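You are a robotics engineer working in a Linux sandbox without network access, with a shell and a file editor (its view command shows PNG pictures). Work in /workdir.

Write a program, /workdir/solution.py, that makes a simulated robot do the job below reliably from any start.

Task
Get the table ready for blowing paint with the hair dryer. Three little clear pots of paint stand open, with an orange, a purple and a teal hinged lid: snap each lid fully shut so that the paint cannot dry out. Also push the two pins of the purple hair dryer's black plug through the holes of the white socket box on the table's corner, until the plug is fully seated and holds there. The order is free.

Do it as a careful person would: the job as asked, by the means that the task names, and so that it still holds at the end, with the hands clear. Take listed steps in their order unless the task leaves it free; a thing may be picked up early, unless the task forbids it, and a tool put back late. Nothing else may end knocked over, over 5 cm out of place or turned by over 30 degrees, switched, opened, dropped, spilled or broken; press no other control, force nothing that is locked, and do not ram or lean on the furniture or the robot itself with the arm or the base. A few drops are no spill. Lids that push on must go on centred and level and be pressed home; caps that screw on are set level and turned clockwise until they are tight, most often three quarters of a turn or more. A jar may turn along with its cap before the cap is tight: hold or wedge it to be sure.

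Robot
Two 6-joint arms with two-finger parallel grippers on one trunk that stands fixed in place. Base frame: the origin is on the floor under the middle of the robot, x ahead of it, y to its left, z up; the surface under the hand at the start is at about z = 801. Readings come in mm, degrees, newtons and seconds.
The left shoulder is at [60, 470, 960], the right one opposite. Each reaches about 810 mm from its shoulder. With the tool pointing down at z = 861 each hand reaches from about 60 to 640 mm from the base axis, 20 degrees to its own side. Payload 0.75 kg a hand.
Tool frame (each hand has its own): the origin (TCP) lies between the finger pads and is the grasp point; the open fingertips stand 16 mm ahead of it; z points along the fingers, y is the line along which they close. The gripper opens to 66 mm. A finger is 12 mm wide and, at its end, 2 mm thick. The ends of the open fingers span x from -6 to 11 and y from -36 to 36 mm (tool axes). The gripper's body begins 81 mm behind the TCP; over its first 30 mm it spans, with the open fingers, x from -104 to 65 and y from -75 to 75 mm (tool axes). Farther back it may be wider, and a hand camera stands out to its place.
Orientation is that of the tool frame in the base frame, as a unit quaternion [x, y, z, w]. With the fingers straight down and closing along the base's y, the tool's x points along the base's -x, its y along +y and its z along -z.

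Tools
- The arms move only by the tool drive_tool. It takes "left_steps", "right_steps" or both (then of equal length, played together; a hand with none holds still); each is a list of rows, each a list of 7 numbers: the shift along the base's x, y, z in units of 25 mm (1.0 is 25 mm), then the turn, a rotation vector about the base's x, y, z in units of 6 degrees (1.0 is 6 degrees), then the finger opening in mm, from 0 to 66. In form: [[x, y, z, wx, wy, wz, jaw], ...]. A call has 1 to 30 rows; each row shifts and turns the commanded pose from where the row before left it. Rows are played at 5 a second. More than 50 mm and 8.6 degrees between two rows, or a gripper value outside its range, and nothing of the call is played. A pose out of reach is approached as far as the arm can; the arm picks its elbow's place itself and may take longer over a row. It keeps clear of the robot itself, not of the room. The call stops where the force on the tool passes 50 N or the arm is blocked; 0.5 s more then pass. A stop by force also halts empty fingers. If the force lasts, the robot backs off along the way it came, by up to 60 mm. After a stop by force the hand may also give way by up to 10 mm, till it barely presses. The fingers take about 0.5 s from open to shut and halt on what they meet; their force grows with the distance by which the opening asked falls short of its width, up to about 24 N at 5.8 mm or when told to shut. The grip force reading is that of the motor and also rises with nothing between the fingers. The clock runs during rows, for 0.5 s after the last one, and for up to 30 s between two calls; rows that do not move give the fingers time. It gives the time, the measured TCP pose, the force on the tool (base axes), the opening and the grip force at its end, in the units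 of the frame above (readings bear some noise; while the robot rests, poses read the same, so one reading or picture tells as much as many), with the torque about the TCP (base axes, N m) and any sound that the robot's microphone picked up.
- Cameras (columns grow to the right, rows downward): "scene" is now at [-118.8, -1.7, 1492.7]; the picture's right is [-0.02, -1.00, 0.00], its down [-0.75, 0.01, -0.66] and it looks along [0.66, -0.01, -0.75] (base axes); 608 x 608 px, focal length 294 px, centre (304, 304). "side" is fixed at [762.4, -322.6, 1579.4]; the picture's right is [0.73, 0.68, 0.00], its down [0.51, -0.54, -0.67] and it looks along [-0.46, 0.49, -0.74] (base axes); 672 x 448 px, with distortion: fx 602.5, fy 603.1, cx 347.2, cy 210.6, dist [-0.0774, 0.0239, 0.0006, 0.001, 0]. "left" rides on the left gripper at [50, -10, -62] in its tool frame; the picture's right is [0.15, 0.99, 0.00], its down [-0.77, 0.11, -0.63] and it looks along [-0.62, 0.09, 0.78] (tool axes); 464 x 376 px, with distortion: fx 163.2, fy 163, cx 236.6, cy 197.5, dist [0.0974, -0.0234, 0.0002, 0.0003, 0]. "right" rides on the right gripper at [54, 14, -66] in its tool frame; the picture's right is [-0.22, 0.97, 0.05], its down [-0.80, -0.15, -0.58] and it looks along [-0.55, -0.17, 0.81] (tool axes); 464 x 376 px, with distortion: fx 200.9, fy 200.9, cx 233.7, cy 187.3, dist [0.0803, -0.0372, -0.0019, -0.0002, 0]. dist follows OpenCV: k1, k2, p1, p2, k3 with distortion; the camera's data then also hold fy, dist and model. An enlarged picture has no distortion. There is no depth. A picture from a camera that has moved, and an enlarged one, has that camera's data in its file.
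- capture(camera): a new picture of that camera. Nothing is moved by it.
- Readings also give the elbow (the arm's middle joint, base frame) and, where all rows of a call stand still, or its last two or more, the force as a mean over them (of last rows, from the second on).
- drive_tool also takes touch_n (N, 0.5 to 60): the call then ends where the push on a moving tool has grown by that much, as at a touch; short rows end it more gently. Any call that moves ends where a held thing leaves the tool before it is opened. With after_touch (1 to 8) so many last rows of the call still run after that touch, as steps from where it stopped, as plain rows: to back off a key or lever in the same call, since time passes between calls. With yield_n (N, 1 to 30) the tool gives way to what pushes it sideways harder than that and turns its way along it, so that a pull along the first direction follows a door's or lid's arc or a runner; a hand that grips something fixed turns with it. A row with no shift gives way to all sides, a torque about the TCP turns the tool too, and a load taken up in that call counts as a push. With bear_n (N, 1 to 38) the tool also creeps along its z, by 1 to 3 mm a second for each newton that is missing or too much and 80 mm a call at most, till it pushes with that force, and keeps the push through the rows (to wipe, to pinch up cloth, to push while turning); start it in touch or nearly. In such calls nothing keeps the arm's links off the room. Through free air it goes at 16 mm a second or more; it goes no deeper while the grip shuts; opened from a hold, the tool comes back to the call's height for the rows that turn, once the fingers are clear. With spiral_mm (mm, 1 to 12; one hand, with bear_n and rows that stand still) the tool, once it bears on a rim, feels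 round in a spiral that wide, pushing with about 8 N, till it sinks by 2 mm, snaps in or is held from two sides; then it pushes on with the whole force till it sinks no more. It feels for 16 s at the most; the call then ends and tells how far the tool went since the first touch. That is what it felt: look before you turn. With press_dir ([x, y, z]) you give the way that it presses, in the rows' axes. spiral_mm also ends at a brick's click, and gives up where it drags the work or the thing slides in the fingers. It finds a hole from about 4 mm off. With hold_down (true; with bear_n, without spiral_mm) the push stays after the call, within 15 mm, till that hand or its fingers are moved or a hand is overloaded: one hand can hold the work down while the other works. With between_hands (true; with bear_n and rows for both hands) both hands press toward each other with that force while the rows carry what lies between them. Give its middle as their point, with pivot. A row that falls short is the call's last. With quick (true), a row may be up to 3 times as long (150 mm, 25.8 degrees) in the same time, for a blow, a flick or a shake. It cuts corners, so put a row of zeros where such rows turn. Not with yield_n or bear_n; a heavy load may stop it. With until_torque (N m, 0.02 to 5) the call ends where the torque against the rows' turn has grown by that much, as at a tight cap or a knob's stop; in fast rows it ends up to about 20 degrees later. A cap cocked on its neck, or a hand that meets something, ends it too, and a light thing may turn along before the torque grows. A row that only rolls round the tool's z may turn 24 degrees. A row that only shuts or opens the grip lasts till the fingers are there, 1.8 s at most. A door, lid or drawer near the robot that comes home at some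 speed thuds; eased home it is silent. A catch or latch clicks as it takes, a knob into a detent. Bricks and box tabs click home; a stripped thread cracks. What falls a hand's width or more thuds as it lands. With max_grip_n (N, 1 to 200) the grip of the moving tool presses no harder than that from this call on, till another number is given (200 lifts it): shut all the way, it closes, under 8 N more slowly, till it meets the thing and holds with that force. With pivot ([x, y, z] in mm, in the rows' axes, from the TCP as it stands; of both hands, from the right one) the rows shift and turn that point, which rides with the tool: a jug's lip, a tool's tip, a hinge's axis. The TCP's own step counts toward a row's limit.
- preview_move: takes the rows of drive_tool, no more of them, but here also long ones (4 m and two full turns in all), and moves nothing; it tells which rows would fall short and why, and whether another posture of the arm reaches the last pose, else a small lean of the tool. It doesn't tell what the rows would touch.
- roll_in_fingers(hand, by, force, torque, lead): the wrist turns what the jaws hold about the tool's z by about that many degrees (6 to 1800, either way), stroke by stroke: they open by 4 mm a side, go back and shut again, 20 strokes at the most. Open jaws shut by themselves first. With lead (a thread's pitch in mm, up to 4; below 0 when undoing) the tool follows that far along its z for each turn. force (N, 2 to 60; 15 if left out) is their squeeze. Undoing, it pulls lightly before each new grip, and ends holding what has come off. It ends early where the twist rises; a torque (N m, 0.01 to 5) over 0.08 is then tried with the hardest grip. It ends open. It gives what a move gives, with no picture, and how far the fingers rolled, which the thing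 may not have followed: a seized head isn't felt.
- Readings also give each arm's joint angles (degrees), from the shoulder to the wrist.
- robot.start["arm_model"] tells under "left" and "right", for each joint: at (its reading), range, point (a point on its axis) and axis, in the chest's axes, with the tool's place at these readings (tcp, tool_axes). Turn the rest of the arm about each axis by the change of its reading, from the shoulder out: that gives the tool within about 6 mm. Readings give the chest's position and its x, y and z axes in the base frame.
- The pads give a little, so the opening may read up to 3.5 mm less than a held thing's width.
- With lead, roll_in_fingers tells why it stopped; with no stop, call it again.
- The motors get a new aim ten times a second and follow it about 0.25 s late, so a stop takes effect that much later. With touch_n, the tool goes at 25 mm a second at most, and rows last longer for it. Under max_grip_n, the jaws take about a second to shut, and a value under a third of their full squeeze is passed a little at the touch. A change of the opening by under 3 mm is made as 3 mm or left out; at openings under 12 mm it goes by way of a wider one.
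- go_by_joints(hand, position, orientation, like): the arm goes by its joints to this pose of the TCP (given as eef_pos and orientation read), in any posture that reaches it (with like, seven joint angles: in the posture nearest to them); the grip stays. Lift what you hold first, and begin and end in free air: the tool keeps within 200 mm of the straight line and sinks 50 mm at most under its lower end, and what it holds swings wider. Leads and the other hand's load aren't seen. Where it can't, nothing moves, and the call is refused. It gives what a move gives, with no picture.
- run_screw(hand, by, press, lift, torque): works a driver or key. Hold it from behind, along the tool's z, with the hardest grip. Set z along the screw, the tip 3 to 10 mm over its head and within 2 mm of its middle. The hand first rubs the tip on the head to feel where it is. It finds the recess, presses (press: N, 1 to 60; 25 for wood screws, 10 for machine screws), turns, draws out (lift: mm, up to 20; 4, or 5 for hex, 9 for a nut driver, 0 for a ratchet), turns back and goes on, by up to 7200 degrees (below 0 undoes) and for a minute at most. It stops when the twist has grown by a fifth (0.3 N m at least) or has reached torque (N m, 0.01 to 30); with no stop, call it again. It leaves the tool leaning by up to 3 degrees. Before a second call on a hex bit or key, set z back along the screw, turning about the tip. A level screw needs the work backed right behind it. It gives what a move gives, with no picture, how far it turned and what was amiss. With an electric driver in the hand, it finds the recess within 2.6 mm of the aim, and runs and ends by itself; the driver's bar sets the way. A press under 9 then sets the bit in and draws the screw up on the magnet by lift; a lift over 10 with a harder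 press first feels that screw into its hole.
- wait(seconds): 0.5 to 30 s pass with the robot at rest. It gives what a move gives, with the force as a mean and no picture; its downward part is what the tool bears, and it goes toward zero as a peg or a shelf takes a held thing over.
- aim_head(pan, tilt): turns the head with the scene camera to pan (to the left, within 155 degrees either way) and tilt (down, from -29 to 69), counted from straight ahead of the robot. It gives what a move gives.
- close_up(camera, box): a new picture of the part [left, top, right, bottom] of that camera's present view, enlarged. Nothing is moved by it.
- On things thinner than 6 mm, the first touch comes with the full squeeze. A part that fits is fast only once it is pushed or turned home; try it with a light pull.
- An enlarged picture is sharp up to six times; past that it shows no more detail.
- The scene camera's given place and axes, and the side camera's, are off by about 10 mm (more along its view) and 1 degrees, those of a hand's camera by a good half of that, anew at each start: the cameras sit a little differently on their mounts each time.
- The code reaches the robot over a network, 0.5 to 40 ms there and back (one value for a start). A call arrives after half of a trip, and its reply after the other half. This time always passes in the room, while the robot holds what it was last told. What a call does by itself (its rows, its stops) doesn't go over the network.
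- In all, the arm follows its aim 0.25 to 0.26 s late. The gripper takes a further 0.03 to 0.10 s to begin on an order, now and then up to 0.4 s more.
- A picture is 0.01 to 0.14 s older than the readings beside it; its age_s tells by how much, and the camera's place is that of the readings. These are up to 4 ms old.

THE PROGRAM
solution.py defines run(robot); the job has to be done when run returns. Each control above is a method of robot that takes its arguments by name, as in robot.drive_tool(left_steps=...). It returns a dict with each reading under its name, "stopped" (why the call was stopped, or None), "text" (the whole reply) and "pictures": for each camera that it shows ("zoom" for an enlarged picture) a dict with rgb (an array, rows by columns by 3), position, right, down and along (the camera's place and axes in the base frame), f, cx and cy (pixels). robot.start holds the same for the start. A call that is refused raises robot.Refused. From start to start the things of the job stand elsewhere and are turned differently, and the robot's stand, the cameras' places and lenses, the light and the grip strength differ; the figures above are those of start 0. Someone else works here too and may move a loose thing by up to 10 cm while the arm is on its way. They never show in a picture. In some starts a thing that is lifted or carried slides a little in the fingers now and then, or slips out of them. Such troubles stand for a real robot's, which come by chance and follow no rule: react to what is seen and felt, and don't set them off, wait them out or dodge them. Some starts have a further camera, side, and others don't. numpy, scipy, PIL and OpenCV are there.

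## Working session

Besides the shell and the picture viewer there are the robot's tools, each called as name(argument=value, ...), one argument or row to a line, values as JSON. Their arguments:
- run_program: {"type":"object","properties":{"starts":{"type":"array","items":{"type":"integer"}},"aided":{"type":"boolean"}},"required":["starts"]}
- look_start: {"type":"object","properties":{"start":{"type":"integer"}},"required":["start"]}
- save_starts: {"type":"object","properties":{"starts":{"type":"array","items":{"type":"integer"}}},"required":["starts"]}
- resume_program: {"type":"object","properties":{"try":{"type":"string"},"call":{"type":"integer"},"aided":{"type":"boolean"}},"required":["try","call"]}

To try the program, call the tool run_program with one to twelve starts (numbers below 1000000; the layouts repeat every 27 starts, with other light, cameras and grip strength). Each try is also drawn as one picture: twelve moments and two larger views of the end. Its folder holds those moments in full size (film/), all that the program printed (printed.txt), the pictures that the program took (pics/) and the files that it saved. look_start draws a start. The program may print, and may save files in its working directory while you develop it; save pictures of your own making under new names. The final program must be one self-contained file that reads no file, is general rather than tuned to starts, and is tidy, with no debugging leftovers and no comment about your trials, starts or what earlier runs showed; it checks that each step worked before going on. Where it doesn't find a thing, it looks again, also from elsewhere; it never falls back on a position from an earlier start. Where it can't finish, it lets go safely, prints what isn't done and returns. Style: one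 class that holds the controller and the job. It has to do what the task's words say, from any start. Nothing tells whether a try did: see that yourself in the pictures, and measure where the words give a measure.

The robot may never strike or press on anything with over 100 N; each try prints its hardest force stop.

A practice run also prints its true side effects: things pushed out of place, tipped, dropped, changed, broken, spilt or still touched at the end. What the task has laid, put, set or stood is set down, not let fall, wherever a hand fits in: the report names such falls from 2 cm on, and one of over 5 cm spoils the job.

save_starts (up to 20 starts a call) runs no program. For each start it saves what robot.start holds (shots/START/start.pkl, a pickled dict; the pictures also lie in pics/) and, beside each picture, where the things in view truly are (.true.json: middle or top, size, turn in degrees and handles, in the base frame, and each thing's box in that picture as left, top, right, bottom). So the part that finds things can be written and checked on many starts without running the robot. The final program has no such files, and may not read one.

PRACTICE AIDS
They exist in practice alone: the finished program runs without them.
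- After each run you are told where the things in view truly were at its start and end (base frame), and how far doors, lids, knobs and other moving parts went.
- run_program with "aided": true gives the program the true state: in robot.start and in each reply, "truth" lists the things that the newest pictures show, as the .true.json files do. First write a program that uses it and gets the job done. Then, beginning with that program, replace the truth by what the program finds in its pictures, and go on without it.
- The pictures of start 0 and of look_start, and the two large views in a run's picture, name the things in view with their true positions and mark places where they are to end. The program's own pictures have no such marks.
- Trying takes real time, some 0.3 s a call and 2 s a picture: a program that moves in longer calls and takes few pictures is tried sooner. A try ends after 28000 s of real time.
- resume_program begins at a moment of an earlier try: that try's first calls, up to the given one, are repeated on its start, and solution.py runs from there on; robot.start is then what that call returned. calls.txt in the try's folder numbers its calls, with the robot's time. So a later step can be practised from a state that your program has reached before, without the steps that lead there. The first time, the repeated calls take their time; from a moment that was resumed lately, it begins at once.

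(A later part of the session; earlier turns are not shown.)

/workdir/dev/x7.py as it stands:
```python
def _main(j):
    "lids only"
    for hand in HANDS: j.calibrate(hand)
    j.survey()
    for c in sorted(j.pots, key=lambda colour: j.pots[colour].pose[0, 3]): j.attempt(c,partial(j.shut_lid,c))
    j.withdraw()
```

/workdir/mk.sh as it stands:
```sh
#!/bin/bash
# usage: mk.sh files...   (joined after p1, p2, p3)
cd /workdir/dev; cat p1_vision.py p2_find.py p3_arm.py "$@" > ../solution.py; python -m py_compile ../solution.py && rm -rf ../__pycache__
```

run_program(
  starts=[40504,74984,135087,200104,243035,333324,405010,509987,600006,702040,818195,933324],
)

```text
start 40504: the program ran to its end; ended at 242 s after 165 calls; force stops 2, the hardest at 54 N; side effects: none; picture: runs/033_start40504/film.png
truly, at the start (base frame, mm): orange pot lid middle [415.0, 149.0, 864.0], turned to 93.9 degrees (shut 0.0, open 130.0); purple pot lid middle [479.0, 191.0, 863.0], turned to 103.5 degrees (shut 0.0, open 130.0); teal pot lid middle [323.0, 307.0, 864.0], turned to 100.0 degrees (shut 0.0, open 130.0); hair dryer plug middle [539.0, -211.0, 816.0], turned -76.0 degrees; table socket middle [385.0, -192.0, 829.0], turned 97.0 degrees; timer dial middle [360.0, 76.0, 843.0], turned to 0.0 degrees (shut 0.0, open 355.0); kitchen timer middle [360.0, 76.0, 812.0], turned 141.0 degrees; bottle cap middle [293.0, 489.0, 943.0], turned 97.0 degrees; orange-lidded pot middle [436.0, 127.0, 815.0], turned 43.0 degrees; teal-lidded pot middle [346.0, 284.0, 815.0], turned 44.0 degrees; pouring medium pump middle [541.0, 413.0, 994.0], slid to -0.0 (shut 0.0, open 18.0); hair dryer middle [613.0, 67.0, 818.0], turned 105.0 degrees; red paint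 bottle middle [293.0, 489.0, 871.0], turned 97.0 degrees; purple-lidded pot middle [494.0, 222.0, 815.0], turned 154.0 degrees; bottle cap middle [295.0, 579.0, 943.0], turned 105.0 degrees; hair dryer switch middle [643.0, 19.0, 843.0], slid to -0.0 (shut 0.0, open 16.0)
truly, at the end (base frame, mm): orange pot lid middle [434.0, 128.0, 837.0], turned to -0.0 degrees (shut 0.0, open 130.0); purple pot lid middle [494.0, 224.0, 837.0], turned to -0.0 degrees (shut 0.0, open 130.0); teal pot lid middle [347.0, 286.0, 837.0], turned to -0.0 degrees (shut 0.0, open 130.0); hair dryer plug middle [385.0, -192.0, 842.0], turned 97.0 degrees; table socket middle [385.0, -192.0, 829.0], turned 97.0 degrees; pouring medium pump middle [541.0, 413.0, 994.0], slid to -0.0 (shut 0.0, open 18.0); bottle cap middle [293.0, 489.0, 943.0], turned 97.0 degrees; bottle cap middle [295.0, 579.0, 943.0], turned 105.0 degrees; bottle cap middle [377.0, 655.0, 943.0], turned 127.0 degrees; red paint bottle middle [293.0, 489.0, 871.0], turned 97.0 degrees; yellow paint bottle middle [295.0, 579.0, 871.0], turned 105.0 degrees; blue paint bottle middle [377.0, 655.0, 871.0], turned 127.0 degrees; pouring medium bottle middle [553.0, 429.0, 882.0], turned -36.0 degrees; bottle cap middle [314.0, 769.0, 943.0], turned 96.0 degrees; green paint bottle middle [314.0, 769.0, 871.0], turned 96.0 degrees; teal-lidded pot middle [346.0, 287.0, 815.0], turned 44.0 degrees
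truly, parts that move: orange pot lid turns from 0 (shut) to 130 (open) degrees: 93.9 at the start, -0 to 93.9 on the way, -0 at the end; purple pot lid turns from 0 (shut) to 130 (open) degrees: 103.5 at the start, -0 to 103.5 on the way, -0 at the end; teal pot lid turns from 0 (shut) to 130 (open) degrees: 100 at the start, -0 to 100 on the way, -0 at the end; timer dial turns from 0 (shut) to 355 (open) degrees: 0 at the start, 0 to 0 on the way, 0 at the end; pouring medium pump slides from 0 (shut) to 18 (open) mm: -0 at the start, -0 to -0 on the way, -0 at the end; hair dryer switch slides from 0 (shut) to 16 (open) mm: -0 at the start, -0 to -0 on the way, -0 at the end
Done: shutting the teal lid.
Done: shutting the orange lid.
Done: shutting the purple lid.
Done: seating the plug.

start 74984: the program ran to its end; ended at 235 s after 167 calls; force stops 0; side effects: none; picture: runs/033_start74984/film.png
truly, at the start (base frame, mm): orange pot lid middle [445.0, 124.0, 865.0], turned to 89.9 degrees (shut 0.0, open 130.0); purple pot lid middle [574.0, 165.0, 863.0], turned to 107.4 degrees (shut 0.0, open 130.0); teal pot lid middle [397.0, 228.0, 865.0], turned to 96.4 degrees (shut 0.0, open 130.0); hair dryer plug middle [488.0, -186.0, 817.0], turned -137.0 degrees; table socket middle [380.0, -270.0, 829.0], turned 91.0 degrees; bottle cap middle [375.0, 380.0, 944.0], turned 128.0 degrees; timer dial middle [381.0, 82.0, 843.0], turned to 0.0 degrees (shut 0.0, open 355.0); red paint bottle middle [375.0, 380.0, 872.0], turned 128.0 degrees; teal-lidded pot middle [413.0, 201.0, 815.0], turned 32.0 degrees; kitchen timer middle [381.0, 82.0, 812.0], turned 149.0 degrees; orange-lidded pot middle [473.0, 121.0, 815.0], turned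 84.0 degrees; hair dryer middle [632.0, -34.0, 819.0], turned 99.0 degrees; bottle cap middle [356.0, 517.0, 944.0], turned 130.0 degrees; hair dryer cord middle [588.0, -159.0, 800.0]; bottle cap middle [436.0, 545.0, 944.0], turned 106.0 degrees; yellow paint bottle middle [356.0, 517.0, 872.0], turned 130.0 degrees
truly, at the end (base frame, mm): orange pot lid middle [473.0, 121.0, 837.0], turned to -0.0 degrees (shut 0.0, open 130.0); purple pot lid middle [608.0, 168.0, 837.0], turned to -0.0 degrees (shut 0.0, open 130.0); teal pot lid middle [411.0, 202.0, 837.0], turned to -0.0 degrees (shut 0.0, open 130.0); hair dryer plug middle [380.0, -270.0, 843.0], turned 91.0 degrees; table socket middle [380.0, -270.0, 829.0], turned 91.0 degrees; bottle cap middle [356.0, 517.0, 944.0], turned 130.0 degrees; bottle cap middle [436.0, 545.0, 944.0], turned 106.0 degrees; bottle cap middle [375.0, 380.0, 944.0], turned 128.0 degrees; bottle cap middle [343.0, 699.0, 944.0], turned 27.0 degrees; yellow paint bottle middle [356.0, 517.0, 872.0], turned 130.0 degrees; blue paint bottle middle [436.0, 545.0, 872.0], turned 106.0 degrees; bottle cap middle [427.0, 741.0, 944.0], turned 62.0 degrees; red paint bottle middle [375.0, 380.0, 872.0], turned 128.0 degrees; green paint bottle middle [343.0, 699.0, 872.0], turned 27.0 degrees; black paint bottle middle [427.0, 741.0, 872.0], turned 62.0 degrees; bottle cap middle [448.0, 833.0, 944.0], turned 121.0 degrees
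truly, parts that move: orange pot lid turns from 0 (shut) to 130 (open) degrees: 89.9 at the start, -0 to 89.9 on the way, -0 at the end; purple pot lid turns from 0 (shut) to 130 (open) degrees: 107.4 at the start, -0 to 107.4 on the way, -0 at the end; teal pot lid turns from 0 (shut) to 130 (open) degrees: 96.4 at the start, -0 to 96.4 on the way, -0 at the end; timer dial turns from 0 (shut) to 355 (open) degrees: 0 at the start, 0 to 0 on the way, 0 at the end; hair dryer switch slides from 0 (shut) to 16 (open) mm: -0 at the start, -0 to -0 on the way, -0 at the end
Done: shutting the teal lid.
Done: shutting the orange lid.
Done: shutting the purple lid.
Done: seating the plug.

start 135087: the program ran to its end; ended at 230 s after 154 calls; force stops 0; side effects: none; picture: runs/033_start135087/film.png
truly, at the start (base frame, mm): orange pot lid middle [411.0, 127.0, 873.0], turned to 100.0 degrees (shut 0.0, open 130.0); purple pot lid middle [493.0, 235.0, 874.0], turned to 94.2 degrees (shut 0.0, open 130.0); teal pot lid middle [348.0, 297.0, 873.0], turned to 100.0 degrees (shut 0.0, open 130.0); hair dryer plug middle [425.0, -89.0, 826.0], turned -49.0 degrees; table socket middle [353.0, -169.0, 838.0], turned 93.0 degrees; bottle cap middle [341.0, 437.0, 953.0], turned 128.0 degrees; red paint bottle middle [341.0, 437.0, 881.0], turned 128.0 degrees; timer dial middle [356.0, 165.0, 852.0], turned to 0.0 degrees (shut 0.0, open 355.0); bottle cap middle [335.0, 574.0, 953.0], turned 85.0 degrees; kitchen timer middle [356.0, 165.0, 822.0], turned 68.0 degrees; teal-lidded pot middle [373.0, 274.0, 824.0], turned 48.0 degrees; orange-lidded pot middle [444.0, 129.0, 824.0], turned 93.0 degrees; yellow paint bottle middle [335.0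, 574.0, 881.0], turned 85.0 degrees; hair dryer middle [598.0, 73.0, 828.0], turned 101.0 degrees; bottle cap middle [342.0, 661.0, 953.0], turned 77.0 degrees; purple-lidded pot middle [522.0, 240.0, 824.0], turned 100.0 degrees
truly, at the end (base frame, mm): orange pot lid middle [443.0, 130.0, 846.0], turned to -0.0 degrees (shut 0.0, open 130.0); purple pot lid middle [523.0, 238.0, 846.0], turned to -0.0 degrees (shut 0.0, open 130.0); teal pot lid middle [371.0, 275.0, 846.0], turned to -0.0 degrees (shut 0.0, open 130.0); hair dryer plug middle [353.0, -169.0, 852.0], turned 93.0 degrees; table socket middle [353.0, -169.0, 838.0], turned 93.0 degrees; bottle cap middle [335.0, 574.0, 953.0], turned 85.0 degrees; bottle cap middle [341.0, 437.0, 953.0], turned 128.0 degrees; bottle cap middle [342.0, 661.0, 953.0], turned 77.0 degrees; yellow paint bottle middle [335.0, 574.0, 881.0], turned 85.0 degrees; red paint bottle middle [341.0, 437.0, 881.0], turned 128.0 degrees; blue paint bottle middle [342.0, 661.0, 881.0], turned 77.0 degrees; bottle cap middle [327.0, 763.0, 953.0], turned 104.0 degrees; green paint bottle middle [327.0, 763.0, 881.0], turned 104.0 degrees; teal-lidded pot middle [370.0, 276.0, 824.0], turned 48.0 degrees; bottle cap middle [378.0, 869.0, 953.0], turned 107.0 degrees; wet canvas middle [679.0, 581.0, 822.0], turned 101.0 degrees
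truly, parts that move: orange pot lid turns from 0 (shut) to 130 (open) degrees: 100 at the start, -0 to 100 on the way, -0 at the end; purple pot lid turns from 0 (shut) to 130 (open) degrees: 94.2 at the start, -0 to 94.2 on the way, -0 at the end; teal pot lid turns from 0 (shut) to 130 (open) degrees: 100 at the start, -0 to 100 on the way, -0 at the end; timer dial turns from 0 (shut) to 355 (open) degrees: 0 at the start, 0 to 0 on the way, 0 at the end; hair dryer switch slides from 0 (shut) to 16 (open) mm: -0 at the start, -0 to -0 on the way, -0 at the end
Done: shutting the teal lid.
Done: shutting the orange lid.
Done: shutting the purple lid.
Done: seating the plug.

start 200104: the program ran to its end; ended at 260 s after 182 calls; force stops 2, the hardest at 61 N; side effects: none; picture: runs/033_start200104/film.png
truly, at the start (base frame, mm): orange pot lid middle [477.0, 133.0, 877.0], turned to 100.0 degrees (shut 0.0, open 130.0); purple pot lid middle [578.0, 163.0, 876.0], turned to 108.6 degrees (shut 0.0, open 130.0); teal pot lid middle [450.0, 192.0, 877.0], turned to 100.0 degrees (shut 0.0, open 130.0); hair dryer plug middle [456.0, -188.0, 829.0], turned -123.0 degrees; table socket middle [350.0, -244.0, 842.0], turned 89.0 degrees; timer dial middle [357.0, 24.0, 856.0], turned to 0.0 degrees (shut 0.0, open 355.0); kitchen timer middle [357.0, 24.0, 825.0], turned 58.0 degrees; bottle cap middle [422.0, 398.0, 956.0], turned 139.0 degrees; hair dryer middle [609.0, -17.0, 831.0], turned 97.0 degrees; teal-lidded pot middle [479.0, 208.0, 828.0], turned 120.0 degrees; hair dryer cord middle [544.0, -178.0, 812.0]; orange-lidded pot middle [500.0, 110.0, 828.0], turned 46.0 degrees; red paint bottle middle [422.0, 398.0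, 884.0], turned 139.0 degrees; hair dryer switch middle [633.0, -68.0, 856.0], slid to -0.0 (shut 0.0, open 16.0); purple-lidded pot middle [612.0, 176.0, 828.0], turned 112.0 degrees; bottle cap middle [355.0, 552.0, 956.0], turned 128.0 degrees
truly, at the end (base frame, mm): orange pot lid middle [500.0, 110.0, 850.0], turned to -0.0 degrees (shut 0.0, open 130.0); purple pot lid middle [605.0, 178.0, 850.0], turned to -0.0 degrees (shut 0.0, open 130.0); teal pot lid middle [477.0, 210.0, 850.0], turned to -0.0 degrees (shut 0.0, open 130.0); hair dryer plug middle [350.0, -244.0, 855.0], turned 89.0 degrees; table socket middle [350.0, -244.0, 842.0], turned 89.0 degrees; bottle cap middle [355.0, 552.0, 956.0], turned 128.0 degrees; bottle cap middle [422.0, 398.0, 956.0], turned 139.0 degrees; bottle cap middle [427.0, 598.0, 956.0], turned 97.0 degrees; bottle cap middle [349.0, 640.0, 956.0], turned 67.0 degrees; yellow paint bottle middle [355.0, 552.0, 884.0], turned 128.0 degrees; red paint bottle middle [422.0, 398.0, 884.0], turned 139.0 degrees; blue paint bottle middle [427.0, 598.0, 884.0], turned 97.0 degrees; green paint bottle middle [349.0, 640.0, 884.0], turned 67.0 degrees; bottle cap middle [428.0, 773.0, 956.0], turned 97.0 degrees; black paint bottle middle [428.0, 773.0, 884.0], turned 97.0 degrees; teal-lidded pot middle [476.0, 209.0, 828.0], turned 121.0 degrees
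truly, parts that move: orange pot lid turns from 0 (shut) to 130 (open) degrees: 100 at the start, -0 to 100 on the way, -0 at the end; purple pot lid turns from 0 (shut) to 130 (open) degrees: 108.6 at the start, -0 to 108.6 on the way, -0 at the end; teal pot lid turns from 0 (shut) to 130 (open) degrees: 100 at the start, -0 to 100 on the way, -0 at the end; timer dial turns from 0 (shut) to 355 (open) degrees: 0 at the start, 0 to 0 on the way, 0 at the end; hair dryer switch slides from 0 (shut) to 16 (open) mm: -0 at the start, -0 to -0 on the way, -0 at the end
Done: shutting the teal lid.
Done: shutting the orange lid.
Done: shutting the purple lid.
Done: seating the plug.

start 243035: the program ran to its end; ended at 231 s after 168 calls; force stops 1, the hardest at 61 N; side effects: none; picture: runs/033_start243035/film.png
truly, at the start (base frame, mm): orange pot lid middle [424.0, 85.0, 859.0], turned to 104.7 degrees (shut 0.0, open 130.0); purple pot lid middle [620.0, 146.0, 860.0], turned to 93.0 degrees (shut 0.0, open 130.0); teal pot lid middle [419.0, 170.0, 858.0], turned to 108.7 degrees (shut 0.0, open 130.0); hair dryer plug middle [457.0, -142.0, 812.0], turned 135.0 degrees; table socket middle [387.0, -284.0, 825.0], turned 88.0 degrees; bottle cap middle [419.0, 337.0, 939.0], turned 30.0 degrees; bottle cap middle [414.0, 420.0, 939.0], turned 128.0 degrees; red paint bottle middle [419.0, 337.0, 867.0], turned 30.0 degrees; timer dial middle [416.0, 0.0, 838.0], turned to 0.0 degrees (shut 0.0, open 355.0); kitchen timer middle [416.0, 0.0, 808.0], turned 75.0 degrees; teal-lidded pot middle [454.0, 181.0, 811.0], turned 108.0 degrees; yellow paint bottle middle [414.0, 420.0, 867.0], turned 128.0 degrees; pouring medium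 pump middle [597.0, 393.0, 990.0], slid to -0.0 (shut 0.0, open 18.0); orange-lidded pot middle [459.0, 78.0, 811.0], turned 79.0 degrees; bottle cap middle [490.0, 519.0, 939.0], turned 80.0 degrees; pouring medium bottle middle [615.0, 386.0, 878.0], turned -112.0 degrees
truly, at the end (base frame, mm): orange pot lid middle [457.0, 80.0, 833.0], turned to -0.0 degrees (shut 0.0, open 130.0); purple pot lid middle [641.0, 168.0, 833.0], turned to -0.0 degrees (shut 0.0, open 130.0); teal pot lid middle [454.0, 181.0, 833.0], turned to -0.0 degrees (shut 0.0, open 130.0); hair dryer plug middle [387.0, -284.0, 838.0], turned 88.0 degrees; table socket middle [387.0, -284.0, 825.0], turned 88.0 degrees; bottle cap middle [490.0, 519.0, 939.0], turned 80.0 degrees; bottle cap middle [414.0, 420.0, 939.0], turned 128.0 degrees; bottle cap middle [414.0, 673.0, 939.0], turned 39.0 degrees; bottle cap middle [419.0, 337.0, 939.0], turned 30.0 degrees; pouring medium pump middle [597.0, 393.0, 990.0], slid to -0.0 (shut 0.0, open 18.0); bottle cap middle [489.0, 708.0, 939.0], turned 138.0 degrees; blue paint bottle middle [490.0, 519.0, 867.0], turned 80.0 degrees; yellow paint bottle middle [414.0, 420.0, 867.0], turned 128.0 degrees; green paint bottle middle [414.0, 673.0, 867.0], turned 39.0 degrees; red paint bottle middle [419.0, 337.0, 867.0], turned 30.0 degrees; black paint bottle middle [489.0, 708.0, 867.0], turned 138.0 degrees
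truly, parts that move: orange pot lid turns from 0 (shut) to 130 (open) degrees: 104.7 at the start, -0 to 104.7 on the way, -0 at the end; purple pot lid turns from 0 (shut) to 130 (open) degrees: 93 at the start, -0 to 93 on the way, -0 at the end; teal pot lid turns from 0 (shut) to 130 (open) degrees: 108.7 at the start, -0 to 108.7 on the way, -0 at the end; timer dial turns from 0 (shut) to 355 (open) degrees: 0 at the start, 0 to 0 on the way, 0 at the end; pouring medium pump slides from 0 (shut) to 18 (open) mm: -0 at the start, -0 to -0 on the way, -0 at the end; hair dryer switch slides from 0 (shut) to 16 (open) mm: -0 at the start, -0 to -0 on the way, -0 at the end
Done: shutting the teal lid.
Done: shutting the orange lid.
Done: shutting the purple lid.
Done: seating the plug.

start 333324: the program ran to its end; ended at 267 s after 195 calls; force stops 5, the hardest at 77 N; side effects: none; picture: runs/033_start333324/film.png
truly, at the start (base frame, mm): orange pot lid middle [494.0, 55.0, 878.0], turned to 91.0 degrees (shut 0.0, open 130.0); purple pot lid middle [597.0, 134.0, 878.0], turned to 100.0 degrees (shut 0.0, open 130.0); teal pot lid middle [374.0, 169.0, 877.0], turned to 106.1 degrees (shut 0.0, open 130.0); hair dryer plug middle [402.0, -172.0, 830.0], turned 44.0 degrees; table socket middle [349.0, -297.0, 843.0], turned 87.0 degrees; timer dial middle [390.0, 47.0, 856.0], turned to 0.0 degrees (shut 0.0, open 355.0); teal-lidded pot middle [402.0, 146.0, 829.0], turned 50.0 degrees; kitchen timer middle [390.0, 47.0, 826.0], turned 135.0 degrees; bottle cap middle [424.0, 354.0, 957.0], turned 62.0 degrees; red paint bottle middle [424.0, 354.0, 885.0], turned 62.0 degrees; bottle cap middle [375.0, 419.0,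 957.0], turned 153.0 degrees; orange-lidded pot middle [517.0, 72.0, 829.0], turned 128.0 degrees; hair dryer middle [618.0, -82.0, 832.0], turned 95.0 degrees; yellow paint bottle middle [375.0, 419.0, 885.0], turned 153.0 degrees; hair dryer switch middle [640.0, -134.0, 857.0], slid to -0.0 (shut 0.0, open 16.0); hair dryer cord middle [588.0, -241.0, 814.0]
truly, at the end (base frame, mm): orange pot lid middle [515.0, 75.0, 851.0], turned to -0.0 degrees (shut 0.0, open 130.0); purple pot lid middle [614.0, 117.0, 851.0], turned to -0.0 degrees (shut 0.0, open 130.0); teal pot lid middle [399.0, 147.0, 851.0], turned to -0.0 degrees (shut 0.0, open 130.0); hair dryer plug middle [349.0, -297.0, 856.0], turned 87.0 degrees; table socket middle [349.0, -297.0, 843.0], turned 87.0 degrees; bottle cap middle [380.0, 582.0, 957.0], turned 32.0 degrees; bottle cap middle [486.0, 544.0, 957.0], turned 93.0 degrees; bottle cap middle [375.0, 419.0, 957.0], turned 153.0 degrees; bottle cap middle [424.0, 354.0, 957.0], turned 62.0 degrees; bottle cap middle [448.0, 714.0, 957.0], turned 130.0 degrees; green paint bottle middle [380.0, 582.0, 885.0], turned 32.0 degrees; blue paint bottle middle [486.0, 544.0, 885.0], turned 93.0 degrees; yellow paint bottle middle [375.0, 419.0, 885.0], turned 153.0 degrees; red paint bottle middle [424.0, 354.0, 885.0], turned 62.0 degrees; black paint bottle middle [448.0, 714.0, 885.0], turned 130.0 degrees; bottle cap middle [467.0, 836.0, 957.0], turned 100.0 degrees
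truly, parts that move: orange pot lid turns from 0 (shut) to 130 (open) degrees: 91 at the start, -0 to 91 on the way, -0 at the end; purple pot lid turns from 0 (shut) to 130 (open) degrees: 100 at the start, -0 to 100 on the way, -0 at the end; teal pot lid turns from 0 (shut) to 130 (open) degrees: 106.1 at the start, -0 to 106.1 on the way, -0 at the end; timer dial turns from 0 (shut) to 355 (open) degrees: 0 at the start, 0 to 0 on the way, 0 at the end; hair dryer switch slides from 0 (shut) to 16 (open) mm: -0 at the start, -0 to -0 on the way, -0 at the end
Done: shutting the teal lid.
Done: shutting the orange lid.
Done: shutting the purple lid.
Done: seating the plug.

start 405010: the program ran to its end; ended at 235 s after 166 calls; force stops 0; side effects: none; picture: runs/033_start405010/film.png
truly, at the start (base frame, mm): orange pot lid middle [415.0, 257.0, 869.0], turned to 92.3 degrees (shut 0.0, open 130.0); purple pot lid middle [498.0, 323.0, 868.0], turned to 107.6 degrees (shut 0.0, open 130.0); teal pot lid middle [331.0, 325.0, 868.0], turned to 105.5 degrees (shut 0.0, open 130.0); hair dryer plug middle [310.0, 31.0, 821.0], turned 74.0 degrees; table socket middle [371.0, -153.0, 834.0], turned 96.0 degrees; bottle cap middle [346.0, 547.0, 948.0], turned 53.0 degrees; bottle cap middle [273.0, 628.0, 948.0], turned 128.0 degrees; red paint bottle middle [346.0, 547.0, 876.0], turned 53.0 degrees; teal-lidded pot middle [360.0, 304.0, 820.0], turned 53.0 degrees; bottle cap middle [342.0, 665.0, 948.0], turned 83.0 degrees; yellow paint bottle middle [273.0, 628.0, 876.0], turned 128.0 degrees; timer dial middle [366.0, 169.0, 847.0], turned to 0.0 degrees (shut 0.0, open 355.0); orange-lidded pot middle [435.0, 235.0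, 820.0], turned 42.0 degrees; blue paint bottle middle [342.0, 665.0, 876.0], turned 83.0 degrees; kitchen timer middle [366.0, 169.0, 817.0], turned 86.0 degrees; purple-lidded pot middle [534.0, 329.0, 820.0], turned 100.0 degrees
truly, at the end (base frame, mm): orange pot lid middle [431.0, 235.0, 842.0], turned to -0.0 degrees (shut 0.0, open 130.0); purple pot lid middle [533.0, 330.0, 842.0], turned to -0.0 degrees (shut 0.0, open 130.0); teal pot lid middle [361.0, 303.0, 842.0], turned to -0.0 degrees (shut 0.0, open 130.0); hair dryer plug middle [371.0, -152.0, 847.0], turned 96.0 degrees; table socket middle [371.0, -153.0, 834.0], turned 96.0 degrees; bottle cap middle [346.0, 547.0, 948.0], turned 53.0 degrees; bottle cap middle [342.0, 665.0, 948.0], turned 83.0 degrees; bottle cap middle [273.0, 628.0, 948.0], turned 128.0 degrees; red paint bottle middle [346.0, 547.0, 876.0], turned 53.0 degrees; blue paint bottle middle [342.0, 665.0, 876.0], turned 83.0 degrees; yellow paint bottle middle [273.0, 628.0, 876.0], turned 128.0 degrees; bottle cap middle [282.0, 783.0, 948.0], turned 79.0 degrees; teal-lidded pot middle [359.0, 304.0, 820.0], turned 53.0 degrees; purple-lidded pot middle [531.0, 330.0, 820.0], turned 100.0 degrees; green paint bottle middle [282.0, 783.0, 876.0], turned 79.0 degrees; wet canvas middle [668.0, 618.0, 817.0], turned 49.0 degrees
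truly, parts that move: orange pot lid turns from 0 (shut) to 130 (open) degrees: 92.3 at the start, -0 to 92.3 on the way, -0 at the end; purple pot lid turns from 0 (shut) to 130 (open) degrees: 107.6 at the start, -0 to 107.6 on the way, -0 at the end; teal pot lid turns from 0 (shut) to 130 (open) degrees: 105.5 at the start, -0 to 105.5 on the way, -0 at the end; timer dial turns from 0 (shut) to 355 (open) degrees: 0 at the start, 0 to 0 on the way, 0 at the end; hair dryer switch slides from 0 (shut) to 16 (open) mm: -0 at the start, -0 to -0 on the way, -0 at the end
Done: shutting the teal lid.
Done: shutting the orange lid.
Done: shutting the purple lid.
Done: seating the plug.

start 509987: the program ran to its end; ended at 257 s after 183 calls; force stops 1, the hardest at 50 N; side effects: none; picture: runs/033_start509987/film.png
truly, at the start (base frame, mm): orange pot lid middle [513.0, 118.0, 862.0], turned to 100.0 degrees (shut 0.0, open 130.0); purple pot lid middle [585.0, 138.0, 862.0], turned to 100.0 degrees (shut 0.0, open 130.0); teal pot lid middle [493.0, 204.0, 862.0], turned to 100.0 degrees (shut 0.0, open 130.0); hair dryer plug middle [335.0, -62.0, 814.0], turned 139.0 degrees; table socket middle [366.0, -220.0, 827.0], turned 87.0 degrees; bottle cap middle [450.0, 414.0, 941.0], turned 55.0 degrees; timer dial middle [403.0, 92.0, 840.0], turned to 0.0 degrees (shut 0.0, open 355.0); kitchen timer middle [403.0, 92.0, 810.0], turned 136.0 degrees; red paint bottle middle [450.0, 414.0, 869.0], turned 55.0 degrees; hair dryer middle [634.0, -5.0, 816.0], turned 95.0 degrees; teal-lidded pot middle [526.0, 208.0, 813.0], turned 97.0 degrees; hair dryer cord middle [580.0, -131.0, 797.0]; orange-lidded pot middle [542.0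, 134.0, 813.0], turned 118.0 degrees; bottle cap middle [405.0, 555.0, 941.0], turned 93.0 degrees; hair dryer switch middle [656.0, -57.0, 841.0], slid to -0.0 (shut 0.0, open 16.0); purple-lidded pot middle [611.0, 159.0, 813.0], turned 129.0 degrees
truly, at the end (base frame, mm): orange pot lid middle [542.0, 135.0, 835.0], turned to -0.0 degrees (shut 0.0, open 130.0); purple pot lid middle [604.0, 161.0, 835.0], turned to -0.0 degrees (shut 0.0, open 130.0); teal pot lid middle [526.0, 208.0, 835.0], turned to -0.0 degrees (shut 0.0, open 130.0); hair dryer plug middle [366.0, -220.0, 840.0], turned 87.0 degrees; table socket middle [366.0, -220.0, 827.0], turned 87.0 degrees; bottle cap middle [405.0, 555.0, 941.0], turned 93.0 degrees; bottle cap middle [450.0, 414.0, 941.0], turned 55.0 degrees; bottle cap middle [421.0, 693.0, 941.0], turned 85.0 degrees; bottle cap middle [499.0, 669.0, 941.0], turned 31.0 degrees; yellow paint bottle middle [405.0, 555.0, 869.0], turned 93.0 degrees; red paint bottle middle [450.0, 414.0, 869.0], turned 55.0 degrees; green paint bottle middle [421.0, 693.0, 869.0], turned 85.0 degrees; blue paint bottle middle [499.0, 669.0, 869.0], turned 31.0 degrees; bottle cap middle [482.0, 783.0, 941.0], turned 67.0 degrees; black paint bottle middle [482.0, 783.0, 869.0], turned 67.0 degrees; bottle cap middle [412.0, 900.0, 941.0], turned 106.0 degrees
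truly, parts that move: orange pot lid turns from 0 (shut) to 130 (open) degrees: 100 at the start, -0 to 100 on the way, -0 at the end; purple pot lid turns from 0 (shut) to 130 (open) degrees: 100 at the start, -0 to 100 on the way, -0 at the end; teal pot lid turns from 0 (shut) to 130 (open) degrees: 100 at the start, -0 to 100 on the way, -0 at the end; timer dial turns from 0 (shut) to 355 (open) degrees: 0 at the start, 0 to 0 on the way, 0 at the end; hair dryer switch slides from 0 (shut) to 16 (open) mm: -0 at the start, -0 to -0 on the way, -0 at the end
Done: shutting the teal lid.
Done: shutting the orange lid.
Done: shutting the purple lid.
Trouble in seating the plug: stopped in row 6 (right hand): the held thing left the tool; the commanded pose is now the measured one.
Done: seating the plug.

start 600006: the program ran to its end; ended at 319 s after 246 calls; force stops 4, the hardest at 53 N; side effects: none; picture: runs/033_start600006/film.png
truly, at the start (base frame, mm): orange pot lid middle [467.0, 133.0, 872.0], turned to 109.0 degrees (shut 0.0, open 130.0); purple pot lid middle [513.0, 214.0, 873.0], turned to 90.6 degrees (shut 0.0, open 130.0); teal pot lid middle [367.0, 253.0, 873.0], turned to 100.0 degrees (shut 0.0, open 130.0); hair dryer plug middle [487.0, -229.0, 825.0], turned 144.0 degrees; table socket middle [361.0, -222.0, 838.0], turned 88.0 degrees; timer dial middle [396.0, 74.0, 852.0], turned to 0.0 degrees (shut 0.0, open 355.0); kitchen timer middle [396.0, 74.0, 821.0], turned 88.0 degrees; hair dryer middle [626.0, -1.0, 827.0], turned 96.0 degrees; teal-lidded pot middle [384.0, 225.0, 824.0], turned 32.0 degrees; bottle cap middle [444.0, 438.0, 952.0], turned 77.0 degrees; orange-lidded pot middle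 [503.0, 126.0, 824.0], turned 79.0 degrees; hair dryer cord middle [600.0, -188.0, 809.0]; pouring medium pump middle [572.0, 392.0, 1003.0], slid to -0.0 (shut 0.0, open 18.0); hair dryer switch middle [649.0, -53.0, 852.0], slid to -0.0 (shut 0.0, open 16.0); bottle cap middle [396.0, 510.0, 952.0], turned 128.0 degrees; red paint bottle middle [444.0, 438.0, 880.0], turned 77.0 degrees
truly, at the end (base frame, mm): orange pot lid middle [502.0, 126.0, 846.0], turned to -0.0 degrees (shut 0.0, open 130.0); purple pot lid middle [530.0, 211.0, 846.0], turned to -0.0 degrees (shut 0.0, open 130.0); teal pot lid middle [385.0, 224.0, 846.0], turned to -0.0 degrees (shut 0.0, open 130.0); hair dryer plug middle [361.0, -222.0, 851.0], turned 88.0 degrees; table socket middle [361.0, -222.0, 838.0], turned 88.0 degrees; bottle cap middle [396.0, 510.0, 952.0], turned 128.0 degrees; bottle cap middle [444.0, 438.0, 952.0], turned 77.0 degrees; pouring medium pump middle [572.0, 392.0, 1003.0], slid to -0.0 (shut 0.0, open 18.0); bottle cap middle [461.0, 647.0, 952.0], turned 97.0 degrees; yellow paint bottle middle [396.0, 510.0, 880.0], turned 128.0 degrees; bottle cap middle [392.0, 701.0, 952.0], turned 68.0 degrees; red paint bottle middle [444.0, 438.0, 880.0], turned 77.0 degrees; blue paint bottle middle [461.0, 647.0, 880.0], turned 97.0 degrees; pouring medium bottle middle [592.0, 394.0, 891.0], turned -84.0 degrees; green paint bottle middle [392.0, 701.0, 880.0], turned 68.0 degrees; bottle cap middle [463.0, 775.0, 952.0], turned 92.0 degrees
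truly, parts that move: orange pot lid turns from 0 (shut) to 130 (open) degrees: 109 at the start, -0 to 109 on the way, -0 at the end; purple pot lid turns from 0 (shut) to 130 (open) degrees: 90.6 at the start, -0 to 90.6 on the way, -0 at the end; teal pot lid turns from 0 (shut) to 130 (open) degrees: 100 at the start, -0 to 100 on the way, -0 at the end; timer dial turns from 0 (shut) to 355 (open) degrees: 0 at the start, 0 to 0 on the way, 0 at the end; pouring medium pump slides from 0 (shut) to 18 (open) mm: -0 at the start, -0 to -0 on the way, -0 at the end; hair dryer switch slides from 0 (shut) to 16 (open) mm: -0 at the start, -0 to -0 on the way, -0 at the end
Done: shutting the teal lid.
Done: shutting the orange lid.
Trouble in shutting the purple lid: the lid did not snap shut.
Done: shutting the purple lid.
Done: seating the plug.

start 702040: the program ran to its end; ended at 219 s after 152 calls; force stops 0; side effects: none; picture: runs/033_start702040/film.png
truly, at the start (base frame, mm): orange pot lid middle [471.0, 121.0, 864.0], turned to 94.0 degrees (shut 0.0, open 130.0); purple pot lid middle [538.0, 152.0, 863.0], turned to 104.9 degrees (shut 0.0, open 130.0); teal pot lid middle [396.0, 172.0, 864.0], turned to 100.0 degrees (shut 0.0, open 130.0); hair dryer plug middle [378.0, -125.0, 816.0], turned 72.0 degrees; table socket middle [382.0, -236.0, 828.0], turned 92.0 degrees; bottle cap middle [407.0, 392.0, 943.0], turned 73.0 degrees; timer dial middle [406.0, 72.0, 842.0], turned to 0.0 degrees (shut 0.0, open 355.0); pouring medium pump middle [566.0, 358.0, 994.0], slid to -0.0 (shut 0.0, open 18.0); red paint bottle middle [407.0, 392.0, 871.0], turned 73.0 degrees; teal-lidded pot middle [429.0, 179.0, 815.0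], turned 103.0 degrees; kitchen timer middle [406.0, 72.0, 812.0], turned 97.0 degrees; orange-lidded pot middle [500.0, 129.0, 815.0], turned 106.0 degrees; bottle cap middle [362.0, 542.0, 943.0], turned 99.0 degrees; pouring medium bottle middle [582.0, 369.0, 881.0], turned -56.0 degrees; purple-lidded pot middle [566.0, 173.0, 815.0], turned 127.0 degrees; hair dryer middle [632.0, 1.0, 818.0], turned 100.0 degrees
truly, at the end (base frame, mm): orange pot lid middle [501.0, 130.0, 836.0], turned to -0.0 degrees (shut 0.0, open 130.0); purple pot lid middle [568.0, 174.0, 836.0], turned to -0.0 degrees (shut 0.0, open 130.0); teal pot lid middle [430.0, 179.0, 836.0], turned to -0.0 degrees (shut 0.0, open 130.0); hair dryer plug middle [382.0, -237.0, 842.0], turned 92.0 degrees; table socket middle [382.0, -236.0, 828.0], turned 92.0 degrees; bottle cap middle [362.0, 542.0, 943.0], turned 99.0 degrees; bottle cap middle [442.0, 606.0, 943.0], turned 44.0 degrees; bottle cap middle [407.0, 392.0, 943.0], turned 73.0 degrees; pouring medium pump middle [566.0, 358.0, 994.0], slid to -0.0 (shut 0.0, open 18.0); yellow paint bottle middle [362.0, 542.0, 871.0], turned 99.0 degrees; blue paint bottle middle [442.0, 606.0, 871.0], turned 44.0 degrees; red paint bottle middle [407.0, 392.0, 871.0], turned 73.0 degrees; green paint bottle middle [385.0, 694.0, 871.0], turned 31.0 degrees; pouring medium bottle middle [582.0, 369.0, 881.0], turned -56.0 degrees
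truly, parts that move: orange pot lid turns from 0 (shut) to 130 (open) degrees: 94 at the start, -0 to 94 on the way, -0 at the end; purple pot lid turns from 0 (shut) to 130 (open) degrees: 104.9 at the start, -0 to 104.9 on the way, -0 at the end; teal pot lid turns from 0 (shut) to 130 (open) degrees: 100 at the start, -0 to 100 on the way, -0 at the end; timer dial turns from 0 (shut) to 355 (open) degrees: 0 at the start, 0 to 0 on the way, 0 at the end; pouring medium pump slides from 0 (shut) to 18 (open) mm: -0 at the start, -0 to -0 on the way, -0 at the end; hair dryer switch slides from 0 (shut) to 16 (open) mm: -0 at the start, -0 to -0 on the way, -0 at the end
Done: shutting the teal lid.
Done: shutting the orange lid.
Done: shutting the purple lid.
Done: seating the plug.

start 818195: the program ran to its end; ended at 258 s after 184 calls; force stops 2, the hardest at 73 N; side effects: none; picture: runs/033_start818195/film.png
truly, at the start (base frame, mm): orange pot lid middle [421.0, 104.0, 877.0], turned to 100.0 degrees (shut 0.0, open 130.0); purple pot lid middle [491.0, 181.0, 877.0], turned to 104.1 degrees (shut 0.0, open 130.0); teal pot lid middle [426.0, 242.0, 878.0], turned to 89.9 degrees (shut 0.0, open 130.0); hair dryer plug middle [365.0, -85.0, 830.0], turned 16.0 degrees; table socket middle [368.0, -221.0, 842.0], turned 92.0 degrees; bottle cap middle [344.0, 394.0, 957.0], turned 67.0 degrees; timer dial middle [371.0, 54.0, 856.0], turned to 0.0 degrees (shut 0.0, open 355.0); kitchen timer middle [371.0, 54.0, 825.0], turned 44.0 degrees; red paint bottle middle [344.0, 394.0, 885.0], turned 67.0 degrees; orange-lidded pot middle [454.0, 98.0, 828.0], turned 80.0 degrees; bottle cap middle [390.0, 545.0, 957.0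], turned 121.0 degrees; hair dryer middle [615.0, 19.0, 832.0], turned 100.0 degrees; teal-lidded pot middle [454.0, 243.0, 828.0], turned 92.0 degrees; purple-lidded pot middle [525.0, 179.0, 828.0], turned 86.0 degrees; yellow paint bottle middle [390.0, 545.0, 885.0], turned 121.0 degrees; bottle cap middle [407.0, 623.0, 957.0], turned 62.0 degrees
truly, at the end (base frame, mm): orange pot lid middle [448.0, 99.0, 850.0], turned to -0.0 degrees (shut 0.0, open 130.0); purple pot lid middle [523.0, 180.0, 850.0], turned to -0.0 degrees (shut 0.0, open 130.0); teal pot lid middle [453.0, 243.0, 850.0], turned to -0.0 degrees (shut 0.0, open 130.0); hair dryer plug middle [368.0, -221.0, 856.0], turned 92.0 degrees; table socket middle [368.0, -221.0, 842.0], turned 92.0 degrees; bottle cap middle [390.0, 545.0, 957.0], turned 121.0 degrees; bottle cap middle [407.0, 623.0, 957.0], turned 62.0 degrees; bottle cap middle [344.0, 394.0, 957.0], turned 67.0 degrees; yellow paint bottle middle [390.0, 545.0, 885.0], turned 121.0 degrees; bottle cap middle [354.0, 725.0, 957.0], turned 90.0 degrees; blue paint bottle middle [407.0, 623.0, 885.0], turned 62.0 degrees; red paint bottle middle [344.0, 394.0, 885.0], turned 67.0 degrees; green paint bottle middle [354.0, 725.0, 885.0], turned 90.0 degrees; bottle cap middle [308.0, 825.0, 957.0], turned 76.0 degrees; teal-lidded pot middle [451.0, 243.0, 828.0], turned 93.0 degrees; bottle cap middle [394.0, 889.0, 957.0], turned 148.0 degrees
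truly, parts that move: orange pot lid turns from 0 (shut) to 130 (open) degrees: 100 at the start, -0 to 100 on the way, -0 at the end; purple pot lid turns from 0 (shut) to 130 (open) degrees: 104.1 at the start, -0 to 104.1 on the way, -0 at the end; teal pot lid turns from 0 (shut) to 130 (open) degrees: 89.9 at the start, -0 to 89.9 on the way, -0 at the end; timer dial turns from 0 (shut) to 355 (open) degrees: 0 at the start, 0 to 0 on the way, 0 at the end; hair dryer switch slides from 0 (shut) to 16 (open) mm: -0 at the start, -0 to -0 on the way, -0 at the end
Done: shutting the orange lid.
Done: shutting the teal lid.
Done: shutting the purple lid.
Done: seating the plug.

start 933324: the program ran to its end; ended at 219 s after 156 calls; force stops 1, the hardest at 58 N; side effects: none; picture: runs/033_start933324/film.png
truly, at the start (base frame, mm): orange pot lid middle [452.0, 3.0, 866.0], turned to 92.4 degrees (shut 0.0, open 130.0); purple pot lid middle [617.0, 196.0, 866.0], turned to 90.8 degrees (shut 0.0, open 130.0); teal pot lid middle [434.0, 210.0, 865.0], turned to 100.0 degrees (shut 0.0, open 130.0); hair dryer plug middle [528.0, -249.0, 818.0], turned -164.0 degrees; table socket middle [379.0, -251.0, 830.0], turned 89.0 degrees; bottle cap middle [371.0, 405.0, 945.0], turned 99.0 degrees; red paint bottle middle [371.0, 405.0, 873.0], turned 99.0 degrees; teal-lidded pot middle [456.0, 235.0, 817.0], turned 138.0 degrees; timer dial middle [403.0, 83.0, 844.0], turned to 0.0 degrees (shut 0.0, open 355.0); bottle cap middle [414.0, 508.0, 945.0], turned 109.0 degrees; kitchen timer middle [403.0, 83.0, 814.0], turned 93.0 degrees; orange-lidded pot middle [470.0, 27.0, 817.0], turned 144.0 degrees; yellow paint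 bottle middle [414.0, 508.0, 873.0], turned 109.0 degrees; bottle cap middle [403.0, 592.0, 945.0], turned 120.0 degrees; hair dryer middle [638.0, -24.0, 820.0], turned 97.0 degrees; purple-lidded pot middle [644.0, 205.0, 817.0], turned 108.0 degrees
truly, at the end (base frame, mm): orange pot lid middle [467.0, 31.0, 838.0], turned to -0.0 degrees (shut 0.0, open 130.0); purple pot lid middle [642.0, 204.0, 838.0], turned to -0.0 degrees (shut 0.0, open 130.0); teal pot lid middle [456.0, 234.0, 838.0], turned to -0.0 degrees (shut 0.0, open 130.0); hair dryer plug middle [379.0, -251.0, 844.0], turned 89.0 degrees; table socket middle [379.0, -251.0, 830.0], turned 89.0 degrees; bottle cap middle [414.0, 508.0, 945.0], turned 109.0 degrees; bottle cap middle [403.0, 592.0, 945.0], turned 120.0 degrees; bottle cap middle [371.0, 405.0, 945.0], turned 99.0 degrees; bottle cap middle [402.0, 686.0, 945.0], turned 34.0 degrees; yellow paint bottle middle [414.0, 508.0, 873.0], turned 109.0 degrees; blue paint bottle middle [403.0, 592.0, 873.0], turned 120.0 degrees; red paint bottle middle [371.0, 405.0, 873.0], turned 99.0 degrees; green paint bottle middle [402.0, 686.0, 873.0], turned 34.0 degrees; black paint bottle middle [373.0, 815.0, 873.0], turned 126.0 degrees; teal-lidded pot middle [455.0, 232.0, 817.0], turned 140.0 degrees
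truly, parts that move: orange pot lid turns from 0 (shut) to 130 (open) degrees: 92.4 at the start, -0 to 92.4 on the way, -0 at the end; purple pot lid turns from 0 (shut) to 130 (open) degrees: 90.8 at the start, -0 to 90.8 on the way, -0 at the end; teal pot lid turns from 0 (shut) to 130 (open) degrees: 100 at the start, -0 to 100 on the way, -0 at the end; timer dial turns from 0 (shut) to 355 (open) degrees: 0 at the start, 0 to 0 on the way, 0 at the end; hair dryer switch slides from 0 (shut) to 16 (open) mm: -0 at the start, -0 to -0 on the way, -0 at the end
Done: shutting the teal lid.
Done: shutting the orange lid.
Done: shutting the purple lid.
Done: seating the plug.
```

```bash
cd /workdir
./mk.sh p4_job.py shim.py x7.py
```

```text
(no output)
```

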